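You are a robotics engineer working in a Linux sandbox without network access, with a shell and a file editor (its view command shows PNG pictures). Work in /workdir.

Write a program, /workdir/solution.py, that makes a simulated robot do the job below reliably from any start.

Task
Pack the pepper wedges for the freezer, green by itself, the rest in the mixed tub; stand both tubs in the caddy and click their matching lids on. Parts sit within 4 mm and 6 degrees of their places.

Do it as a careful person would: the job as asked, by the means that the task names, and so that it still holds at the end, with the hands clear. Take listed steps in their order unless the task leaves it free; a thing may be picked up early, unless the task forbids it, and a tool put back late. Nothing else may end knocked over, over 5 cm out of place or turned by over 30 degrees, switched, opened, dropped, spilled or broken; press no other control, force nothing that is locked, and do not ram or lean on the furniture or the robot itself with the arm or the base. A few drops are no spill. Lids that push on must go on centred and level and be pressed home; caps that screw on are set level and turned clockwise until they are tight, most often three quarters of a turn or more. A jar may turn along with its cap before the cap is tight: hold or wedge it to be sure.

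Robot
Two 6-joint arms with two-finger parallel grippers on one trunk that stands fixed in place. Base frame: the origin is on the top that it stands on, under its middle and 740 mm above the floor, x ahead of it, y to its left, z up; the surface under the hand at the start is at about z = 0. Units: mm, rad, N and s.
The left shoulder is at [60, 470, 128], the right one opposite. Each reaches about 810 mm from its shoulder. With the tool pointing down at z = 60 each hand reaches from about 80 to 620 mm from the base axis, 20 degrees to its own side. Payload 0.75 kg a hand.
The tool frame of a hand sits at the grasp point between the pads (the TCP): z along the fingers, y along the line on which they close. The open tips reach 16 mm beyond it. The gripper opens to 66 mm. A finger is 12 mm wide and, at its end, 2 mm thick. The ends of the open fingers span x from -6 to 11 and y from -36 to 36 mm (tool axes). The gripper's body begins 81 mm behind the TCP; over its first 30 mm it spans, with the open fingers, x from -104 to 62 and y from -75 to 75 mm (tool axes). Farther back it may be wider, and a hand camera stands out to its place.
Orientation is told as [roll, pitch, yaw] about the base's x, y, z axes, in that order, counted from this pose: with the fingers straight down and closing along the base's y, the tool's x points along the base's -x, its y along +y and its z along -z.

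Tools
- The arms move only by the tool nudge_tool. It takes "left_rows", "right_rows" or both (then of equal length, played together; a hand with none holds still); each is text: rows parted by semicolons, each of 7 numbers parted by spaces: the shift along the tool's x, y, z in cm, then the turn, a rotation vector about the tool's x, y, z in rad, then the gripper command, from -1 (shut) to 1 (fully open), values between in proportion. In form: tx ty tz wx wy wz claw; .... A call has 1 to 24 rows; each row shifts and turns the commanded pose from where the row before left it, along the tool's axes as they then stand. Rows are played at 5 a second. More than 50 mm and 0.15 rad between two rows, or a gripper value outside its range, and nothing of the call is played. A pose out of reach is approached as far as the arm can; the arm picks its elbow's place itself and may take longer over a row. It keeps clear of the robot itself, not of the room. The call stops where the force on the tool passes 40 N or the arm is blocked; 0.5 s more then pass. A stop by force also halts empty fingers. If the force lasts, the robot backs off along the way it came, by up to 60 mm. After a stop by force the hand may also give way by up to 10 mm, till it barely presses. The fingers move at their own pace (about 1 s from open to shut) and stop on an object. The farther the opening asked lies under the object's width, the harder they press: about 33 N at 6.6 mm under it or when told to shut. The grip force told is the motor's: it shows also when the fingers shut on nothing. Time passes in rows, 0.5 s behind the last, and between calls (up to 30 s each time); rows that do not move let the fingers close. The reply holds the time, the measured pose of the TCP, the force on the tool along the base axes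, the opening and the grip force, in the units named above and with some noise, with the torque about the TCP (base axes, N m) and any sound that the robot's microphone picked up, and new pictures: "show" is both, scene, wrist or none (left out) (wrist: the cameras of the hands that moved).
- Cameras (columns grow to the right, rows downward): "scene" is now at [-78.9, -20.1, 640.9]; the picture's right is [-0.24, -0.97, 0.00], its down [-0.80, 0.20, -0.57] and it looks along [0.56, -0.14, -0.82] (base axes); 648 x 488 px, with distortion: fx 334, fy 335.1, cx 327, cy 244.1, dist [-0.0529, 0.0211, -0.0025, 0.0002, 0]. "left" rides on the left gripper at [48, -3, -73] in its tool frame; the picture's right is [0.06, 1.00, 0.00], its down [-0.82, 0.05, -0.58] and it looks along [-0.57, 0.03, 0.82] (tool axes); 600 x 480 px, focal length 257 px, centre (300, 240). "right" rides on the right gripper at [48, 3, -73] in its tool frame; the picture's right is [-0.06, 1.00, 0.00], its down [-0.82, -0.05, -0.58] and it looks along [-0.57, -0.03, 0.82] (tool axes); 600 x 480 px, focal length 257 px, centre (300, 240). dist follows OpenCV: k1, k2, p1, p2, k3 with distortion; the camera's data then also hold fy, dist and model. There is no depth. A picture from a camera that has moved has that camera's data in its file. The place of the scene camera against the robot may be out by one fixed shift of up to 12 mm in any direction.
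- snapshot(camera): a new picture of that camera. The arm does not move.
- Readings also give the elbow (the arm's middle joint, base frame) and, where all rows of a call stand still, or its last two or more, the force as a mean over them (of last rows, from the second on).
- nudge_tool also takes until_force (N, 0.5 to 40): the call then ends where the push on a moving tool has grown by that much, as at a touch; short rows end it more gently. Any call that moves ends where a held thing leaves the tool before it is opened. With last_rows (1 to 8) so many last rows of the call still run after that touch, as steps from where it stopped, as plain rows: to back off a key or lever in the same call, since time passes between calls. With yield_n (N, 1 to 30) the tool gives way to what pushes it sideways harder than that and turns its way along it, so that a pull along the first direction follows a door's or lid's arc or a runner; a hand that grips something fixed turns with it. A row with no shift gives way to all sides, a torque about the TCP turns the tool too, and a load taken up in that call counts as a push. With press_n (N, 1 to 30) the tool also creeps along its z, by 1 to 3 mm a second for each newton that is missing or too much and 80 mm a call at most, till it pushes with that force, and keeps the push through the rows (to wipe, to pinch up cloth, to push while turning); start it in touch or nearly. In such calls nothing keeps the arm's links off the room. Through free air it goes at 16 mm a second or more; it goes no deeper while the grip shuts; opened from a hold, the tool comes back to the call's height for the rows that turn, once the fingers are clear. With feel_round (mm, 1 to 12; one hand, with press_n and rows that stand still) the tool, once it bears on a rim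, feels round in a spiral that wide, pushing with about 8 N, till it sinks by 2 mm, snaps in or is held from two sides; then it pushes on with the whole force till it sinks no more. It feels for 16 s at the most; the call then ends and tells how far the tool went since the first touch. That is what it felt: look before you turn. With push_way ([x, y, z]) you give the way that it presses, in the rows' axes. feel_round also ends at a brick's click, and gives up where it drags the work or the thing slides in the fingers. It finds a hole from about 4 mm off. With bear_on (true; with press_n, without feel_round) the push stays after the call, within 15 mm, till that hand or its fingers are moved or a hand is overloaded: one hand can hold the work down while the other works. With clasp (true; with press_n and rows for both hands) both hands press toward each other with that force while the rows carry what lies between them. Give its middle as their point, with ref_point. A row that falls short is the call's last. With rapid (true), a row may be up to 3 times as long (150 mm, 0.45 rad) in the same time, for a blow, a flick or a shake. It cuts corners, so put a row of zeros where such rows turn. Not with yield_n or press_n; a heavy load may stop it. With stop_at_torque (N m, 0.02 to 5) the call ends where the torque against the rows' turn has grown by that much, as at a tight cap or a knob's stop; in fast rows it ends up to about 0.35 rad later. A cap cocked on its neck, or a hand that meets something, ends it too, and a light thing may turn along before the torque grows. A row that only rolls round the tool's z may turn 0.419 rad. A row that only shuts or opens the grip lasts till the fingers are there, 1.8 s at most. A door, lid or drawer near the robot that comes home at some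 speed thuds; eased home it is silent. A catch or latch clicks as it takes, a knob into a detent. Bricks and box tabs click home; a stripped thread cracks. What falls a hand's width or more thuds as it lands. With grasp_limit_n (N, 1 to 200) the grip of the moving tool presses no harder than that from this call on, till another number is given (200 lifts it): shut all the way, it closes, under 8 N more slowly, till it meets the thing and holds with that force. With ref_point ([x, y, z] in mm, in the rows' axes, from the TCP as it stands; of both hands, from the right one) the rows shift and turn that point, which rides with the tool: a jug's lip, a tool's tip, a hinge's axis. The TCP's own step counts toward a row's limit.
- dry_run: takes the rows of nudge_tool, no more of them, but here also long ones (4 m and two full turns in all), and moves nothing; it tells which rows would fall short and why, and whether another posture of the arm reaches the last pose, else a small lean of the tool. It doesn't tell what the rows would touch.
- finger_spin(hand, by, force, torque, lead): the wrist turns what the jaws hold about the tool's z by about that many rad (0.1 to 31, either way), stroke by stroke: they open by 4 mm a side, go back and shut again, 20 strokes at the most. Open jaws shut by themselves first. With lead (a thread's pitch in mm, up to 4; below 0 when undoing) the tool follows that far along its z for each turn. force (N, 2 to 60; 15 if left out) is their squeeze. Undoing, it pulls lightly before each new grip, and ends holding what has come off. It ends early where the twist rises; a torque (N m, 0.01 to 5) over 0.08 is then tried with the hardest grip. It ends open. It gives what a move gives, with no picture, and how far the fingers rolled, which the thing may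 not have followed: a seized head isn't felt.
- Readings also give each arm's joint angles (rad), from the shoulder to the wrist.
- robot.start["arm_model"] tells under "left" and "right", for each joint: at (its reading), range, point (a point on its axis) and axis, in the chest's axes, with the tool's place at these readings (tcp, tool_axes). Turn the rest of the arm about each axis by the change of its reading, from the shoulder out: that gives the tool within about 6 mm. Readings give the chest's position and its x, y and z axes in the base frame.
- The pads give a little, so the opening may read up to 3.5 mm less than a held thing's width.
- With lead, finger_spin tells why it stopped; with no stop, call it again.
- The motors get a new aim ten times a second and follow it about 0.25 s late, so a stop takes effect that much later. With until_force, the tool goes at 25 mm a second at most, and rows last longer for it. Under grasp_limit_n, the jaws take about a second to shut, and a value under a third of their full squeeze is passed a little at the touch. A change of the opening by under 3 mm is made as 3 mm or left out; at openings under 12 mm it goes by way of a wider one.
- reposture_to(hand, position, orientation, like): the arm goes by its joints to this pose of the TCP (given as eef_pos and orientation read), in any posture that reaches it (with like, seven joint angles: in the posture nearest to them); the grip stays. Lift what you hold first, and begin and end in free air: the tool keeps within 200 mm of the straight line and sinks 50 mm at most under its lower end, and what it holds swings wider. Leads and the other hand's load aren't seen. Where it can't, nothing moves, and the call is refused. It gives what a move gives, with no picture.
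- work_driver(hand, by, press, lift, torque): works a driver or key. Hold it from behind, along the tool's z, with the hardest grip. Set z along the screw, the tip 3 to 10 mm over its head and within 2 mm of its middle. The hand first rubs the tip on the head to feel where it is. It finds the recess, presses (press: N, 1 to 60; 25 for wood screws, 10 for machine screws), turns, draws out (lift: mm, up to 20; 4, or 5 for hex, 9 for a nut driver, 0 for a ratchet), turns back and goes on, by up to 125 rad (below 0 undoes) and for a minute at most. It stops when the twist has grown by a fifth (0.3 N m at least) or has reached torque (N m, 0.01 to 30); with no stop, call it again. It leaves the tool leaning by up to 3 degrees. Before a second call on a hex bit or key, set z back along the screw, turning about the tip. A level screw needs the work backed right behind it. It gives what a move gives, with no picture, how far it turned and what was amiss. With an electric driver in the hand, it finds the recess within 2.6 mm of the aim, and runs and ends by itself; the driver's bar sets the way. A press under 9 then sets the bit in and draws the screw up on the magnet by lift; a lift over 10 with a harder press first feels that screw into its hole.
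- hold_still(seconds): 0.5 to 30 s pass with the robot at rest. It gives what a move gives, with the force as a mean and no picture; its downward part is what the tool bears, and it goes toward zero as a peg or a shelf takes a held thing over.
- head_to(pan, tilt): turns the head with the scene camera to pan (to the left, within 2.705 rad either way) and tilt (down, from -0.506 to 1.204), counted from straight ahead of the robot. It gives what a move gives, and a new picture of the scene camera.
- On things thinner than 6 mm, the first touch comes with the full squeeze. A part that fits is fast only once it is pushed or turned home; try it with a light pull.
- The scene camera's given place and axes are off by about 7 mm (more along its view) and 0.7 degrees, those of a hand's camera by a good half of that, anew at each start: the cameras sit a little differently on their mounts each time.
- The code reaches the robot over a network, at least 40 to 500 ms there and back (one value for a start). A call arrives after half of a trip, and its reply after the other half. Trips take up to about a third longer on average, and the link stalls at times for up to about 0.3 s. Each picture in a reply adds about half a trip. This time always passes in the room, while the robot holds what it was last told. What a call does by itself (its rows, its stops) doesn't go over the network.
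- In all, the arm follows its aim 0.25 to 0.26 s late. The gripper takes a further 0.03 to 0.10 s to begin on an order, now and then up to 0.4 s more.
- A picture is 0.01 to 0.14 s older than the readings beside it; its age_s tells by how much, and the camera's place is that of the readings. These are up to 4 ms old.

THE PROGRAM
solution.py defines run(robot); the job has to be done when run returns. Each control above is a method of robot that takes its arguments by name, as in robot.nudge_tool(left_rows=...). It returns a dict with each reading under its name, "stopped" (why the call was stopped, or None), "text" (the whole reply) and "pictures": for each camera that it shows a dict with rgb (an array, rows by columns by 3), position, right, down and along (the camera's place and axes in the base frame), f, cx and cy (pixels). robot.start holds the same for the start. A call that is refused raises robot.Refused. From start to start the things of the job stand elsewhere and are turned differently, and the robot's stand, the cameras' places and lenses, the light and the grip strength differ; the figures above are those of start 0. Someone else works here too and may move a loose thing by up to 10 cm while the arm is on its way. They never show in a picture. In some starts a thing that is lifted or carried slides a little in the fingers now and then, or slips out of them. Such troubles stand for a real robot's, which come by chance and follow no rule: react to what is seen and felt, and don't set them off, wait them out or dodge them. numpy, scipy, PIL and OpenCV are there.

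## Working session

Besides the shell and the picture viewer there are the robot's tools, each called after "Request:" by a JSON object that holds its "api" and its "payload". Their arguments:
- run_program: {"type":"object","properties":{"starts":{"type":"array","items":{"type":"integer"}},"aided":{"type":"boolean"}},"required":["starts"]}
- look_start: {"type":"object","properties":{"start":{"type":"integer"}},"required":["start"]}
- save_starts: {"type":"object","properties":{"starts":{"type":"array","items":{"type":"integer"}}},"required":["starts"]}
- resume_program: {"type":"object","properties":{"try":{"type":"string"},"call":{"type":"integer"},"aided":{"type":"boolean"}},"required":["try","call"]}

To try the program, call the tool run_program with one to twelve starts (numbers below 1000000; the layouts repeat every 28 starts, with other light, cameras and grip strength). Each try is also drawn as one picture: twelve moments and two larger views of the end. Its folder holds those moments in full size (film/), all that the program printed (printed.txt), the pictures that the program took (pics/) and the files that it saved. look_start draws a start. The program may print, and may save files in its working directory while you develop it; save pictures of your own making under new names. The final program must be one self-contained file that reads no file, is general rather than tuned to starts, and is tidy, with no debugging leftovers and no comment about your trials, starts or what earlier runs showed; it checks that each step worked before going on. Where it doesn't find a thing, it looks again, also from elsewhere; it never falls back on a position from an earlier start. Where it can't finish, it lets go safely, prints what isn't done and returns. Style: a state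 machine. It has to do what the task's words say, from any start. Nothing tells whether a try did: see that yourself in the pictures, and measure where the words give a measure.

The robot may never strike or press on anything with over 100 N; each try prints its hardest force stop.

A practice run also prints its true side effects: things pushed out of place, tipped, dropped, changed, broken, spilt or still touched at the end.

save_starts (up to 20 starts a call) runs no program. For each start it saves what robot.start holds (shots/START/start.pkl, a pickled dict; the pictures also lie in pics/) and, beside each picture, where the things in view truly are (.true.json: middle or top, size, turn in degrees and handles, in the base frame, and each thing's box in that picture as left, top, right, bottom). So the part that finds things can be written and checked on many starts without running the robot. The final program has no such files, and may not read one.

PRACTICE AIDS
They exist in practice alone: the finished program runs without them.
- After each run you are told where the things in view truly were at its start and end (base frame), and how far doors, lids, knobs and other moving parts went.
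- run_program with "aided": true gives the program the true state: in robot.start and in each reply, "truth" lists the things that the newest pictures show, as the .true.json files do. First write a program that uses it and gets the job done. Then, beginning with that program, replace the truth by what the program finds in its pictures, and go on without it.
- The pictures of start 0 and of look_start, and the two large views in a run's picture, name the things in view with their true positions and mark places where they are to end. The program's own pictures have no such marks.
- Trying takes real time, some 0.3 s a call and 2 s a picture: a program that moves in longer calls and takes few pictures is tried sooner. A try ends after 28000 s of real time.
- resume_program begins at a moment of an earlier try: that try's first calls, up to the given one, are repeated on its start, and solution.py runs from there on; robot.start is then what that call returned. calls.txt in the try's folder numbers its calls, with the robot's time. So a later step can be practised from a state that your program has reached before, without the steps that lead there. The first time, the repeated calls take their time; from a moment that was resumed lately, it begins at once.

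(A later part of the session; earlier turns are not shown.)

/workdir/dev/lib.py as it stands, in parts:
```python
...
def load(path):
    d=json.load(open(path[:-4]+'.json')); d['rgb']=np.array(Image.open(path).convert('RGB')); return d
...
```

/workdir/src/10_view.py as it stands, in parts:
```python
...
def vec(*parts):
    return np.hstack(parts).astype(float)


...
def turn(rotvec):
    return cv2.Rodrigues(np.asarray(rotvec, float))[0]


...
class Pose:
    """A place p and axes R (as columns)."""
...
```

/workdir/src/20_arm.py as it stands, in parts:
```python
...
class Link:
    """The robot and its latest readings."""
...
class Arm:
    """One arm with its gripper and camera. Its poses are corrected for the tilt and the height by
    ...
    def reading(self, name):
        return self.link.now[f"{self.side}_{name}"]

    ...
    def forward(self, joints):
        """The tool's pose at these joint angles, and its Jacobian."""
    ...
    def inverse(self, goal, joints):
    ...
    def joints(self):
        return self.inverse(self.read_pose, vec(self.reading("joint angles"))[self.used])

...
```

```bash
cd /workdir && head -150 runs/014_start0/printed.txt | cut -c1-230
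```

```text
[0] t=0 survey right 
     1 to [280. 490. 260.] 2 miss [-2.6  2.1 -1.2] 1.0 lean 0 tw -0.1 F [11.3, 1.2, 5.7]
     2 to [ 280. -490.  260.] 2 miss [-3.7 -0.4  0.3] 0.5 lean 0 tw 0.1 F [10.8, -0.5, 5.1]
     wedges [('g', 405, 48, 12), ('m', 410, 96, 9), ('g', 313, 238, 4), ('m', 262, 34, 8), ('g', 210, 2, 5), ('m', 158, 139, 1)] leaflets [array([486.5, -99.8]), array([502.8, 541.5])]
[3] t=6 measure right 
     4 to [321.8  81.2 135. ] 2 miss [-1.4  0.  -8.6] 1.0 lean 0 tw -0.0 F [-9.4, 14.4, -5.0]
     level tilt [ 2.7 -0.1  0. ] rise 0.2 trust 9 merit 0.65
     sight board True [311.9  79.7   0. ] [-1.1 -0.3]
     6 to [280. 490. 260.] 2 miss [ 0.1 -1.5  1.1] 0.8 lean 0 tw -0.1 F [1.1, -0.7, -8.2]
     7 to [ 169.6 -112.6  135. ] 2 miss [ 2.1 -0.6 -7.8] 1.3 lean 0 tw -0.0 F [-3.7, -12.4, -1.6]
     level tilt [-1.8  0.3  0. ] rise -1.8 trust 15 merit 0.63
     sight caddy True [ 166.  -115.3   -0. ] [-0.  -4.3]
     9 to [ 158.6 -270.2  135. ] 2 miss [ 0.9  1.8 -1.4] 0.4 lean 0 tw -0.0 F [3.6, 10.5, 0.5]
     level tilt [-1.3  1.8  0. ] rise 0.7 trust 7 merit 0.65
     sight green tub True [ 152.3 -271.4   -0.2] [-3.7 -5.4]
     11 to [ 332.2 -268.9  135. ] 2 miss [-0.1 -0.9 -1.1] 0.7 lean 0 tw -0.0 F [-9.6, -7.3, -3.0]
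     level tilt [-2.6  2.   0. ] rise 0.8 trust 9 merit 0.67
     sight mixed tub True [ 324.7 -268.2   -0.1] [-2.3 -4.2]
[12] t=22 survey right 
     13 to [ 280. -490.  260.] 2 miss [-1.8  0.2  0.5] 0.5 lean 0 tw 0.1 F [2.6, -0.6, -6.9]
     wedges [('g', 395, 47, 3), ('m', 401, 94, 0), ('g', 304, 235, 7), ('m', 255, 32, 1), ('g', 203, 0, 3), ('m', 151, 136, 5)] leaflets [array([487.7, 535. ])]
[14] t=25 pick_wedge right ('mixed', array([254.8,  31.6,  12. ]))
     15 to [254.8  31.6 105. ] 2 miss [ 2.5 -4.3 -8.1] 1.4 lean 0 tw -0.0 F [-9.1, -20.9, -3.2]
     level tilt [-2.4  0.9  0. ] rise 0.4 trust 11 merit 0.75
     wedge [257.8  28.7  16.9] axis z 0.0 crown z 1.0 misfit 0.5 (array([ 3.8, -2.3, -1.1]), [10.0, 25.0])
     17 to [255.7  30.8  70. ] 2 miss [ 1.1  0.  -6.3] 1.0 lean 0 tw 1.2 F [-4.8, -11.1, 0.8]
     level tilt [-2.3 -0.   0. ] rise -1.3 trust 8 merit 0.52
     wedge [256.2  27.9  16.9] axis z 0.0 crown z 1.0 misfit 0.6 (array([ 2.2, -3.1, -1.1]), [10.0, 25.0])
     19 to [254.1  30.   49. ] 1 miss [0.4 2.2 2.1] 0.2 lean 0 tw 1.2 F [4.8, 9.2, 3.3]
     20 to [254.1  30.   49. ] 1 miss [-1.4 -0.9 -5.5] 0.4 lean 0 tw 1.2 F [5.7, 14.1, 1.4]
     21 to [254.1  30.   49. ] 1 miss [-0.9 -1.  -5.7] 0.2 lean 0 tw 1.2 F [0.3, 1.7, -4.4]
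     22 to [254.1  30.   49. ] 1 miss [-0.  -1.2 -1.8] 0.5 lean 0 tw 1.2 F [-2.8, -4.6, -5.5]
     23 to [254.1  30.   28. ] 1 miss [ 0.4 -2.5 -0.2] 0.4 lean 0 tw 1.2 F [1.4, 2.9, 5.6]
     grip (0, 6) 25.9
     25 to [254.   27.7  57.5] 1 miss [-0.4 -1.1 -7.5] 1.0 lean 0 tw 1.2 F [0.5, 0.7, -8.9]
[25] t=42 drop_wedge right 
     26 to [ 325.5 -268.8  125. ] 2 miss [-2.1 -0.1  0.5] 1.5 lean 0 tw -0.0 F [10.8, 8.4, -2.1]
     level tilt [-3.2  2.2  0. ] rise 0.2 trust 4 merit 0.54
     sight mixed tub True [ 325.1 -268.4    0.4] [-1.9 -4.4]
     28 to [ 325.2 -269.4   81.4] 1 miss [-1.7 -4.7  1.1] 0.3 lean 1 tw 0.0 F [0.6, 0.8, 6.4]
     29 to [ 325.2 -269.4   81.4] 1 miss [-2.2 -2.9 -1.6] 0.8 lean 1 tw 0.0 F [-7.9, -7.1, 0.2]
     30 to [ 325.2 -269.4   81.4] 1 miss [-0.1 -0.1  0. ] 0.4 lean 1 tw 0.0 F [-8.8, -7.6, -2.1]
     31 to [ 325.1 -268.4   39.4] 1 miss [ 0.5  0.4 -1.1] 0.5 lean 1 tw 0.0 F [1.3, 2.4, 6.2]
     grip (33.7,) 33.6
     33 to [ 326.3 -270.   122.9] 1 miss [ 1.   0.6 -0.6] 0.2 lean 1 tw 0.0 F [1.3, 1.6, -8.8]
     level tilt [-2.6  1.8  0. ] rise 0.3 trust 9 merit 0.61
     sight mixed tub True [ 325.2 -268.3    0.2] [-1.8 -4.3]
[34] t=55 pick_wedge right ('green', array([205.2,   2.8,  10.7]))
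     35 to [205.2   2.8 105. ] 2 miss [ 2.3 -2.7 -2.9] 1.4 lean 0 tw -0.0 F [-4.8, -16.5, -2.4]
     wedge [208.8   2.   11.9] axis z 0.0 crown z 1.0 misfit 0.4 (array([ 3.8, -3. , -0.1]), [-1.0, 26.0])
     37 to [211.3   3.7  70. ] 2 miss [-1.2 -0.4 -4.9] 0.7 lean 0 tw -0.7 F [0.5, 3.1, 4.9]
     wedge [209.    2.2  11.9] axis z 0.0 crown z 1.0 misfit 0.4 (array([ 4. , -2.8, -0.1]), [-1.0, 26.0])
     39 to [211.6   3.7  49. ] 1 miss [-0.1 -1.1 -5.4] 0.5 lean 0 tw -0.7 F [0.2, 1.8, 6.2]
     40 to [211.6   3.7  49. ] 1 miss [ 0.3 -0.2 -2.8] 0.5 lean 0 tw -0.7 F [-2.0, -5.3, -5.4]
     41 to [211.6   3.7  49. ] 1 miss [ 0.4  0.2 -2.9] 0.4 lean 0 tw -0.7 F [6.5, 16.2, -1.5]
     42 to [211.6   3.7  49. ] 1 miss [-0.5 -1.6 -2.9] 0.8 lean 0 tw -0.7 F [3.7, 11.6, -5.2]
     43 to [211.6   3.7  28. ] 1 miss [0.1 0.4 4.6] 0.5 lean 0 tw -0.7 F [-0.6, 2.5, 5.2]
     44 to [211.6   3.7  28. ] 1 miss [0.2 0.5 0.3] 0.4 lean 0 tw -0.7 F [0.1, 2.3, 5.2]
     grip (0, 6) 26.2
     46 to [212.8   3.4  57.7] 1 miss [ 0.3 -0.2 -5.5] 0.6 lean 0 tw -0.7 F [-1.3, 0.9, -8.1]
[46] t=70 drop_wedge right 
     47 to [ 153.3 -271.   125. ] 2 miss [-1.7 -0.7  1.8] 1.2 lean 0 tw -0.0 F [3.7, 11.4, 0.5]
     level tilt [-1.5  1.7  0. ] rise 1.2 trust 3 merit 0.52
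     sight green tub True [ 152.9 -272.    -0.5] [-3.1 -6. ]
     49 to [ 152.5 -272.8   80.5] 1 miss [-0.1 -3.1  0.8] 0.4 lean 1 tw -0.0 F [0.6, -0.8, 6.6]
     50 to [ 152.9 -272.    38.5] 1 miss [-3.2 -2.5 -2.6] 0.8 lean 1 tw -0.0 F [0.2, -0.2, 7.0]
     grip (33.9,) 34.1
     52 to [ 149.9 -275.8  120.5] 1 miss [-0.  -2.4 -0.2] 0.3 lean 1 tw 0.0 F [1.3, 2.6, -8.9]
     level tilt [-1.8  2.4  0. ] rise 1.5 trust 8 merit 0.55
     sight green tub True [ 153.3 -270.8   -0.4] [-2.7 -4.8]
     54 to [ 280. -490.  260.] 2 miss [ 0.4 -0.5 -1.9] 1.1 lean 0 tw 0.1 F [-7.1, 1.1, -8.2]
[54] t=84 pick_wedge left ('green', array([303.6, 234.9,  12. ]))
     55 to [303.6 234.9 105. ] 2 miss [ -2.2   1.1 -11.2] 1.8 lean 0 tw -0.0 F [-8.6, 8.1, -0.1]
     level tilt [ 2.8 -1.6  0. ] rise -2.7 trust 7 merit 0.69
     wedge [309.4 237.1   6.9] axis z 0.0 crown z 1.0 misfit 0.5 (array([ 0.4, -2.9, -1.1]), [0.0, 15.0])
     57 to [307.7 234.7  60. ] 2 miss [-0.5  0.  -5.8] 1.2 lean 0 tw -1.4 F [1.8, -2.3, 5.7]
     level tilt [ 3.6 -3.1  0. ] rise -0.1 trust 5 merit 0.65
     wedge [309.5 238.8   6.9] axis z 0.0 crown z 1.0 misfit 0.6 (array([ 0.5, -1.2, -1.1]), [0.0, 15.0])
     59 to [307.5 236.5  39. ] 1 miss [-0.6  0.2 -5.6] 1.2 lean 0 tw -1.5 F [1.2, -2.7, 5.6]
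     60 to [307.5 236.5  39. ] 1 miss [-0.8  1.1 -9. ] 0.9 lean 0 tw -1.5 F [11.2, -9.0, -3.1]
     61 to [307.5 236.5  39. ] 1 miss [ 0.8 -0.1 -0. ] 0.4 lean 0 tw -1.5 F [-0.6, 2.1, -8.6]
     62 to [307.5 236.5  18. ] 1 miss [-0.9 -0.8 -0.1] 0.4 lean 0 tw -1.5 F [2.2, -2.4, 6.2]
     grip (0, 6) 26.4
     64 to [305.7 235.9  46.5] 1 miss [-1.1  0.2  0.1] 0.4 lean 0 tw -1.5 F [-0.1, 0.3, -9.0]
[64] t=98 relay_wedge left 
     65 to [250.  10.  54.] 3 miss [ 2.7  0.8 -0.3] 1.2 lean 0 tw -0.8 F [1.5, -3.2, 5.3]
     66 to [250.  10.  29.] 1 miss [ 0.4 -1.7 -1.3] 0.4 lean 0 tw -0.8 F [1.4, -5.4, 8.5]
     grip (40.4,) 40.1
     68 to [249.1   7.8  61.8] 1 miss [-1.3  2.1 -9.7] 1.2 lean 0 tw -0.8 F [-1.2, 2.6, -7.5]
[68] t=105 pick_wedge left ('mixed', array([150.8, 135.6,  12. ]))
     69 to [150.8 135.6 105. ] 2 miss [-0.  -0.3  4.4] 1.1 lean 0 tw -0.0 F [5.2, -14.3, -0.8]
     wedge [154.3 137.    6.9] axis z 0.0 crown z 1.0 misfit 0.4 (array([-1.7, -1. , -1.1]), [0.0, 15.0])
     71 to [156.8 135.2  60. ] 2 miss [-0.2 -1.2  5.5] 1.1 lean 0 tw 0.7 F [-0.1, -1.9, 6.0]
     level tilt [ 2.6 -0.8  0. ] rise 0.3 trust 5 merit 0.56
     wedge [155.1 138.8   6.9] axis z 0.0 crown z 1.0 misfit 0.4 (array([-0.9,  0.8, -1.1]), [0.0, 15.0])
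     73 to [157.6 137.1  39. ] 1 miss [-0.3  0.4 -1.7] 0.8 lean 0 tw 0.7 F [0.9, -2.6, 6.6]
     74 to [157.6 137.1  18. ] 1 miss [ 0.6  0.  -1.2] 0.3 lean 0 tw 0.7 F [2.9, -4.4, 15.6]
     grip (0, 6) 41.0
Setback: the fingers shut at 41 mm
[75] t=119 recover left 
     grip (51.0,) 50.2
     77 to [155.5 135.1  95.3] 1 miss [ 3.6  2.6 -0.8] 1.0 lean 1 tw 0.7 F [1.0, -4.4, -6.7]
[77] t=122 survey left 
     78 to [280. 490. 260.] 2 miss [ 1.1  0.7 -0.5] 1.3 lean 0 tw -0.1 F [-8.9, -2.7, -8.6]
     wedges [('g', 661, 18, 267), ('m', 663, 66, 258), ('m', 549, -265, 222), ('m', 526, -286, 201), ('m', 569, -300, 245), ('g', 551, -189, 237), ('g', 575, -223, 252), ('g', 529, -214, 209), ('m', 568, 50, 169), ('g', 583, 80, 1
[79] t=126 pick_wedge right ('green', array([255.7,   6. ,  12. ]))
     80 to [255.7   6.  105. ] 2 miss [ -2.6  -2.8 -10.5] 1.6 lean 0 tw -0.0 F [-7.4, -18.6, -4.4]
     wedge [255.9   6.2  16.9] axis z 0.0 crown z 1.0 misfit 0.4 (array([ 1.9, -3.8, -1.1]), [10.0, 25.0])
     82 to [257.   9.  70.] 2 miss [-1.9  0.4 -8.2] 0.6 lean 0 tw 0.0 F [1.8, 2.2, 4.3]
     wedge [255.4   6.   16.9] axis z 0.0 crown z 1.0 misfit 0.5 (array([ 1.4, -4. , -1.1]), [10.0, 25.0])
     84 to [256.5   8.8  49. ] 1 miss [-0.2 -0.8 -8.4] 0.7 lean 0 tw 0.0 F [0.0, 3.7, 5.0]
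     85 to [256.5   8.8  49. ] 1 miss [-0.6 -0.2 -7.7] 0.7 lean 0 tw 0.0 F [-1.5, -4.6, -5.9]
     86 to [256.5   8.8  49. ] 1 miss [-0.8 -0.  -3.8] 0.7 lean 0 tw 0.0 F [5.3, 11.0, -4.7]
     87 to [256.5   8.8  49. ] 1 miss [ 0.9 -0.7 -0.4] 0.2 lean 0 tw 0.0 F [8.6, 21.2, -1.0]
     88 to [256.5   8.8  28. ] 1 miss [ 0.7 -0.4  6.7] 0.7 lean 0 tw 0.0 F [1.4, 2.7, 5.7]
     89 to [256.5   8.8  28. ] 1 miss [ 0.1 -1.1 -0.3] 0.4 lean 0 tw 0.0 F [-7.8, -17.6, 0.1]
     grip (0, 6) 25.9
     91 to [258.1   7.8  57.6] 1 miss [-1.7 -1.3 -7.6] 0.8 lean 0 tw 0.0 F [0.2, 0.4, -8.1]
[91] t=141 drop_wedge right 
     92 to [ 153.5 -270.9  125. ] 2 miss [1.1 0.  2.8] 1.7 lean 0 tw -0.0 F [5.1, 10.4, 0.1]
     level tilt [-1.6  1.4  0. ] rise 1.4 trust 3 merit 0.53
     sight green tub True [ 152.7 -272.3   -0.3] [-3.3 -6.3]
     94 to [ 155.  -268.2   80.7] 1 miss [-0.3 -2.   1.5] 0.3 lean 2 tw 0.0 F [1.4, 0.0, 6.8]
     95 to [ 155.3 -266.9   38.7] 1 miss [-4.1 -1.7 -0.9] 0.5 lean 2 tw 0.0 F [-0.5, 1.2, 7.2]
     grip (33.9,) 33.8
     97 to [ 151.  -271.1  122.4] 1 miss [ 0.2 -2.4  0.4] 0.4 lean 2 tw 0.0 F [1.2, 2.1, -9.2]
     level tilt [-1.7  2.3  0. ] rise 0.9 trust 8 merit 0.56
     sight green tub True [ 153.3 -270.9    0.2] [-2.7 -4.9]
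[98] t=152 pick_wedge right ('green', array([660.8,  18.1,  12. ]))
   ! 99 nudge_tool stopped in row 13 (right hand): the force on the tool passed its limit at 40 N (the readings are from after the stop); the commanded pose is now the measured one None
Setback: the right hand was stopped: stopped in row 13 (right hand): the force on the tool passed its limit at 40 N (the readings are from after the stop); the commanded pose is now the measured one
[99] t=155 recover right 
[99] t=155 survey right 
     100 to [ 280. -490.  260.] 2 miss [-5.7 -7.   2.1] 1.8 lean 0 tw 0.1 F [2.3, 0.2, -8.1]
     wedges [('g', 693, 54, 291), ('m', 615, -252, 289), ('m', 570, -239, 245), ('m', 589, -272, 262), ('m', 693, 101, 288), ('g', 564, -175, 254), ('g', 602, -162, 295), ('g', 607, -195, 289), ('g', 609, 111, 204), ('m', 593, 63,
[101] t=160 pick_wedge right ('green', array([693. ,  54.1,  12. ]))
   ! 102 nudge_tool stopped in row 16 (right hand): the force on the tool passed its limit at 58 N (the readings are from after the stop); the commanded pose is now the measured one None
Setback: the right hand was stopped: stopped in row 16 (right hand): the force on the tool passed its limit at 58 N (the readings are from after the stop); the commanded pose is now the measured one
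[102] t=165 recover right 
[102] t=165 survey right 
     103 to [ 280. -490.  260.] 2 miss [ -8.5 -11.6   5.1] 1.8 lean 0 tw 0.1 F [2.9, 0.0, -7.8]
     wedges [('g', 693, 152, 293), ('m', 574, -148, 270), ('m', 579, -180, 266), ('m', 617, -167, 306), ('m', 693, 200, 304), ('g', 641, 59, 239), ('g', 608, 74, 204), ('g', 642, 93, 236), ('g', 576, -72, 220), ('g', 578, -105, 24
[104] t=169 pick_wedge right ('green', array([618.3, -89.3,  12. ]))
   ! 105 nudge_tool stopped in row 15 (right hand): the force on the tool passed its limit at 41 N (the readings are from after the stop); the commanded pose is now the measured one None
Setback: the right hand was stopped: stopped in row 15 (right hand): the force on the tool passed its limit at 41 N (the readings are from after the stop); the commanded pose is now the measured one
[105] t=174 recover right 
[105] t=174 survey right 
     106 to [ 280. -490.  260.] 2 miss [-2.2 -4.   1.5] 1.3 lean 0 tw 0.1 F [3.5, -0.4, -6.5]
     wedges [('m', 604, -113, 267), ('m', 598, -145, 284), ('m', 563, -121, 242), ('g', 680, 195, 291), ('g', 602, -35, 225), ('g', 559, -48, 193), ('g', 597, -69, 236), ('m', 678, 242, 308), ('g', 599, 111, 194), ('g', 631, 99, 2
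[107] t=178 pick_wedge right ('green', array([559.1, -48.1,  12. ]))
```

View /workdir/runs/014_start0/film.png

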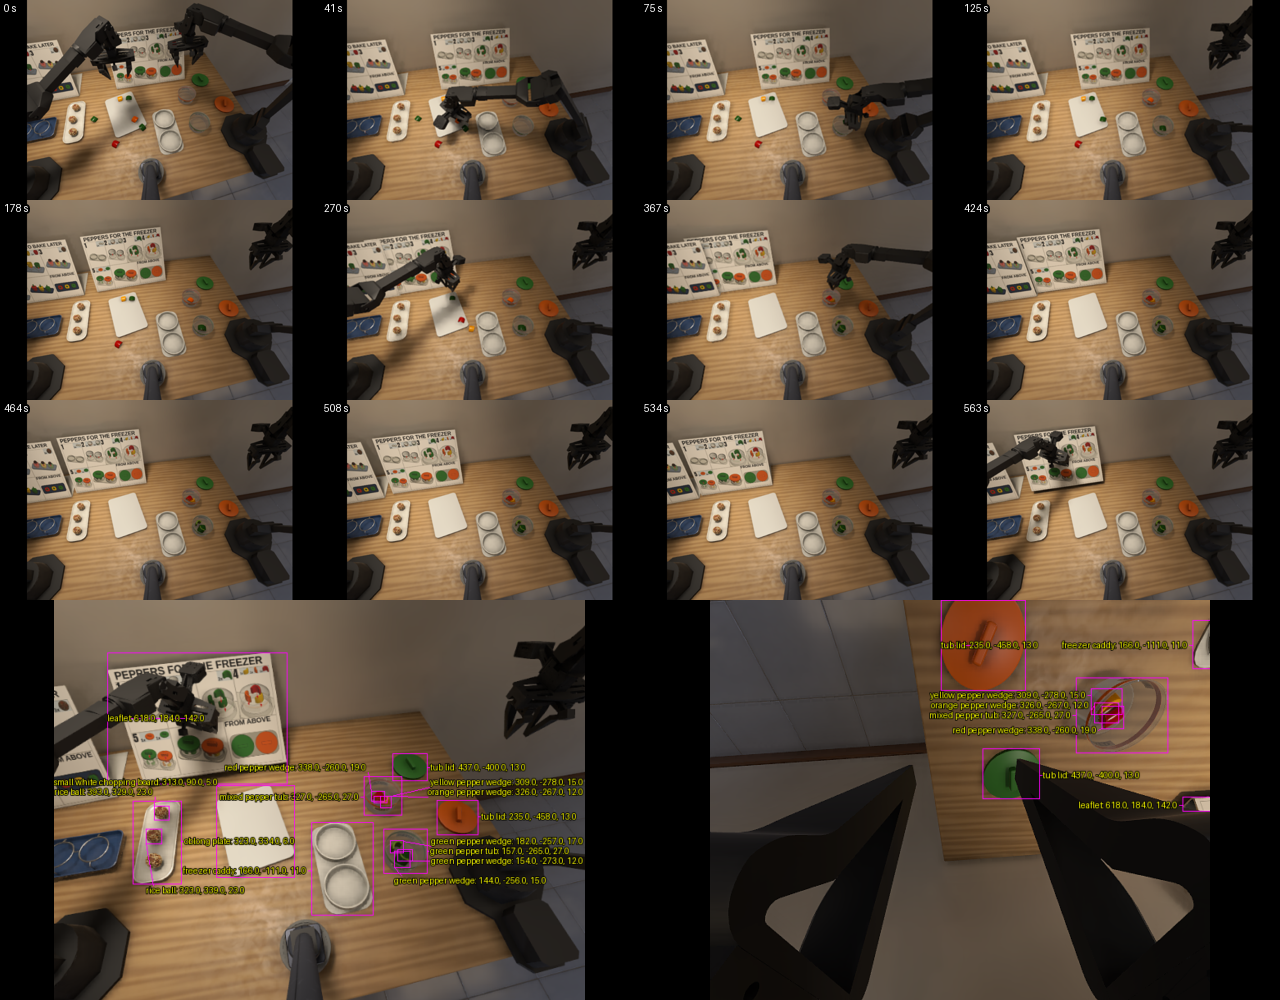

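```bash
cd /workdir && cat > dev/lag.py <<'EOF'
from lib import *
class FakeRobot:
    def __init__(s,start): s.start=start
def table(run,S):
    start=pickle.load(open(f'shots/{S}/start.pkl','rb')); log=pickle.load(open(f'runs/{run}/log.pkl','rb'))
    link=Link(FakeRobot(start)); A={s:Arm(link,s) for s in('left','right')}; cmd={s:A[s].read_pose for s in A}; q={s:A[s].joints() for s in A}; qc=dict(q); out=[]
    for e in log:
        if e['name']!='nudge_tool': continue
        side='left' if 'left_rows' in e['args'] else 'right'; a=A[side]; link.now=e['reply']
        if e['reply']['stopped'] or 'press_n' in e['args']: break
        path=[qc[side]]
        for r in e['args'][side+'_rows'].split(';'):
            r=np.array(r.split(),float); cmd[side]=cmd[side]*Pose(r[:3]*10,turn(r[3:6])); path.append(a.inverse(cmd[side],path[-1]))
        q1=a.joints(); J=a.forward(q1)[1]; tau=J[:3].T@vec(a.reading('force'))/1000+J[3:].T@vec(a.reading('torque'))
        out.append(dict(n=e['n'],side=side,path=np.array(path),q0=q[side],q1=q1,tau=tau,J=J,f=e.get('follow'),t=e['reply']['t'],raw=vec(a.reading('joint angles'))[a.used])); q[side]=q1; qc[side]=path[-1]
    return out
if __name__=='__main__':
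    np.set_printoptions(precision=1)
    for o in table('014_start0',0):
        if o['side']=='right': print('%3d %2d'%(o['n'],len(o['path'])-1),'dc',' '.join('%5.0f'%v for v in 1000*(o['path'][-1]-o['path'][0])),'| lag',' '.join('%5.1f'%v for v in 1000*(o['path'][-1]-o['q1'])),'| tau',' '.join('%5.2f'%v for v in o['tau']))
EOF
python3 dev/lag.py
```

```text
  2  8 dc  -786  -517   457     0    50  -789 | lag   6.6  -7.1   3.7  -8.5  -2.5   4.5 | tau  0.04 -0.01 -3.60  0.04 -2.48  0.07
  7 13 dc  1372   579  -145    -8  -423    90 | lag  -1.5   5.7 -13.7  11.1   5.1  -9.9 | tau -0.08  0.95  4.58 -0.10  2.92  0.02
  9  6 dc  -197  -530   524    52    -8   -43 | lag  -6.7 -19.8   8.0  11.5  10.5  -4.8 | tau  0.31 -0.39 -3.71  0.23 -2.55 -0.00
 11  7 dc  -463   404  -375   -11   -23    23 | lag   1.5  12.8  -6.7  -3.7   2.9  13.1 | tau -0.02  0.59  4.08 -0.21  2.07 -0.05
 13  8 dc  -742  -477    -5    -0   436   -87 | lag   6.0 -15.4 -10.8 -12.6   8.5   9.6 | tau -0.09  1.54  1.34 -0.20 -0.81 -0.01
 15 15 dc  1314  1203  -985    -5  -159    99 | lag   1.5  16.5 -24.1   8.1   9.7  -5.3 | tau  0.37  2.08  5.70 -0.00  4.23  0.04
 17 12 dc    -7    10   108    20  -130 -1170 | lag  -2.9   1.1  12.6  12.6 -14.0  -8.9 | tau  0.18  0.45  2.90  0.16  2.51  0.04
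 19  1 dc     7   -17    55     5   -61    -4 | lag  -0.1 -16.4  28.8  14.6 -22.9  -8.6 | tau -0.59 -2.22 -3.34 -0.29 -1.73 -0.02
 20  1 dc    -4    -5    16     2    -9     2 | lag  -4.0 -20.8  18.4  13.7 -14.2  -5.7 | tau -0.11 -1.70 -4.19 -0.08 -2.71 -0.01
 21  1 dc    -2    -5   -17    -3    10     4 | lag  -5.1 -24.8  -1.9  10.6  -0.5  -2.8 | tau  0.19  1.97  0.59  0.09 -0.57 -0.02
 22  1 dc    -1    -4   -13    -2    12     1 | lag  -3.8 -28.5  -1.1   7.8  -5.6  -1.5 | tau  0.49  3.04  2.70  0.18  0.74 -0.00
 23  4 dc     5    53    49    -1   -64    -5 | lag   1.5   9.1   9.3   8.8 -14.1  -4.9 | tau -0.09 -2.98 -2.19 -0.14 -0.31 -0.03
 24  2 dc     0     0     0     0     0     0 | lag   0.5   8.8   8.8   8.7 -13.3  -5.9 | tau  0.45 -4.96 -3.39  0.09 -0.46 -0.02
 25  5 dc    -1   -65   -58    -1    87     7 | lag  -0.6 -43.0   3.5   8.6  -9.5  -0.2 | tau -0.12  4.37  2.05 -0.02 -0.51 -0.00
 26 18 dc  -582  -756   930    29  -192  1114 | lag  -7.8 -20.0   4.1   0.7   5.9   1.8 | tau  0.03  0.30 -3.92  0.24 -3.05 -0.01
 28  5 dc   -10    90    96    13  -159   -27 | lag  -0.9  16.4   4.8   1.5  -7.3   5.8 | tau  0.11 -1.80 -1.71  0.07  0.11  0.00
 29  1 dc    12    14   -18    -7    -2    13 | lag   5.4  21.5 -12.5  -4.4  -5.4   4.3 | tau -0.24  0.82  3.99 -0.29  2.46 -0.03
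 30  1 dc     6     5   -12    -6     7    -5 | lag   2.7  21.5 -12.1   1.3  -1.5   0.7 | tau -0.29  0.92  4.25 -0.24  1.99  0.02
 31  6 dc    -0    82    80    16  -150   -17 | lag   4.6  13.7  11.2  -2.4 -12.4   6.8 | tau  0.44 -1.96 -2.12  0.21 -0.18 -0.05
 32  2 dc     0     0     0     0     0     0 | lag   4.6  13.9   9.4  -2.6 -10.7   7.0 | tau  0.13 -1.46 -0.95  0.16  0.05  0.04
 33  8 dc   -12  -172  -161   -18   298    24 | lag  -0.0 -18.9  -3.0  -5.8  -1.0   6.4 | tau  0.12  2.61  1.59  0.15 -0.65  0.03
 35  9 dc   663   585  -739   -44   213    52 | lag   2.9  12.3  -9.3  12.3  -6.4  -3.4 | tau -0.18  1.62  5.13 -0.20  3.43  0.01
 37  8 dc   -18    40    69    23  -102   654 | lag  -4.1   7.4   9.4  15.0 -11.0   1.4 | tau  0.30 -2.31 -1.98  0.08 -0.30 -0.06
 39  1 dc    -3    24    34     3   -59    84 | lag  -1.6  12.3   0.4  11.1  -0.9   2.7 | tau  0.24 -2.91 -1.97  0.06 -0.04 -0.05
 40  1 dc     5   -34   -17    -7    10    -7 | lag   3.9 -23.3  -5.6   2.6  -3.0  -1.4 | tau  0.03  2.80  2.89  0.09  0.79  0.09
 41  1 dc     3    -7    18    -5    -7     2 | lag   1.9 -29.3   9.7   9.5  -4.9  -1.4 | tau -0.61 -0.35 -4.48 -0.06 -3.16  0.00
 42  1 dc    -6    -6     1     7     7    -2 | lag  -3.3 -35.4  10.6  14.4  -7.8  -2.8 | tau  0.00  1.25 -2.53 -0.06 -2.78 -0.01
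 43  4 dc    -1    55    27     6   -64    -4 | lag  -4.4   8.6   9.4  19.2 -12.7  -8.3 | tau  0.71 -2.45 -1.80  0.18 -0.10 -0.04
 44  1 dc    -2     9    -0     4    -2    -4 | lag  -3.0  11.5   5.2  15.8  -5.0  -6.5 | tau  0.32 -2.51 -1.85  0.10 -0.16 -0.01
 45  2 dc     0     0     0     0     0     0 | lag  -0.6  10.4   5.2  16.0  -6.7  -5.3 | tau -0.05 -4.33 -3.12 -0.05 -0.26 -0.01
 46  5 dc    -1   -73   -52    -3    79    10 | lag   0.7 -36.2  -6.3   8.4  -1.7   0.6 | tau  0.74  3.66  1.85  0.30 -0.40 -0.01
 47 13 dc  -137  -990  1034   -19   -49  -752 | lag -11.9 -12.0   4.9  11.4   4.4 -18.2 | tau  0.26 -0.47 -4.03  0.37 -2.71  0.04
 49  5 dc    -3    89   123    10  -199   -13 | lag  -2.0  17.7   4.9  17.0  -5.1 -11.5 | tau -0.14 -1.10 -1.35 -0.24  0.30 -0.05
 50  6 dc    10   129    78     9  -189    -5 | lag   1.5  16.0   7.5   9.7  -7.6  -6.6 | tau -0.03 -1.14 -1.24 -0.04  0.32 -0.02
 51  2 dc     0     0     0     0     0     0 | lag   1.5  16.1   5.6   9.5  -3.8  -6.3 | tau  0.07 -1.04 -0.87  0.09  0.47  0.01
 52  8 dc   -13  -222  -187   -14   378    17 | lag  -2.9 -11.4  -8.0   6.7   1.6   1.8 | tau -0.04  1.52  1.34  0.04 -0.85  0.01
 54 12 dc -1232     9  -454    -6   490   -69 | lag   5.1  11.1  -4.8 -13.0   3.0  12.2 | tau  0.11  0.54  3.32  0.01  1.12 -0.03
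 80 14 dc  1306  1058  -790     7  -244    93 | lag   0.4   7.4  -5.7  11.5  -4.3 -10.7 | tau -0.17  2.60  5.93 -0.16  3.67  0.07
 82  1 dc    -6    39    57     7   -99   -53 | lag  -6.4   9.1   5.5  15.1  -2.4 -10.8 | tau -0.40 -2.06 -1.65 -0.24 -0.20 -0.02
 84  1 dc    -4    20    37     4   -57    -2 | lag  -3.8   9.4   4.1  10.3  -1.9  -1.6 | tau  0.75 -2.57 -2.10  0.25 -0.36 -0.01
 85  1 dc     5   -35   -17    -7    10    10 | lag  -2.3 -26.7  -7.6   9.8   2.7  -6.7 | tau -0.16  3.14  2.75 -0.05  0.63 -0.03
 86  1 dc    -4   -15     0     4     4    -9 | lag  -6.3 -38.0  -0.6  14.2  -4.0  -7.7 | tau -0.37  1.66 -1.88 -0.20 -2.20 -0.01
 87  1 dc    -2   -11    18     2   -10     9 | lag  -4.2 -36.8   6.8  14.6  -4.1   3.0 | tau  0.13 -0.94 -5.85  0.04 -4.21 -0.05
 88  4 dc     6    59    29     1   -53     3 | lag   2.0  13.4   2.3  11.8  -4.4   2.3 | tau -0.09 -2.92 -2.23 -0.04 -0.32 -0.04
 89  1 dc     3    17   -18    -6     9    -2 | lag   4.8  14.9 -12.4   4.3   2.4   0.2 | tau  0.22  1.60  5.46  0.05  3.57  0.04
 90  2 dc     0     0     0     0     0     0 | lag   3.8   9.9  -3.4  14.1  -5.0  -3.4 | tau -0.83 -1.12  1.28 -0.41  1.60 -0.02
 91  5 dc    -2   -69   -42    -1    77     5 | lag   0.7 -36.9  -6.9  12.4  -2.0  -0.1 | tau -0.02  3.83  1.89 -0.14 -0.42 -0.01
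 92 14 dc   -72 -1070  1169    -4  -125    10 | lag   1.0 -12.9   8.6   6.1   5.8   1.0 | tau -0.07 -0.29 -3.73  0.16 -2.56  0.03
 94  5 dc     6   102   112    11  -205   -13 | lag   6.4  13.3  10.9  12.9  -8.1  -6.3 | tau -0.21 -1.23 -1.78 -0.27  0.08 -0.06
 95  6 dc     7   127    75    10  -191   -12 | lag  -1.4  20.6   7.1  11.1  -9.7  -8.6 | tau  0.29 -1.34 -1.72  0.08  0.09 -0.07
 96  2 dc     0     0     0     0     0     0 | lag  -1.7  20.2   6.1  11.0  -8.3  -8.7 | tau -0.04 -1.20 -1.08 -0.04  0.41 -0.03
 97  8 dc    -9  -228  -182   -17   377    27 | lag   3.0  -7.7  -6.8   2.8  -0.3   3.7 | tau -0.05  1.66  1.65  0.00 -0.69  0.00
```

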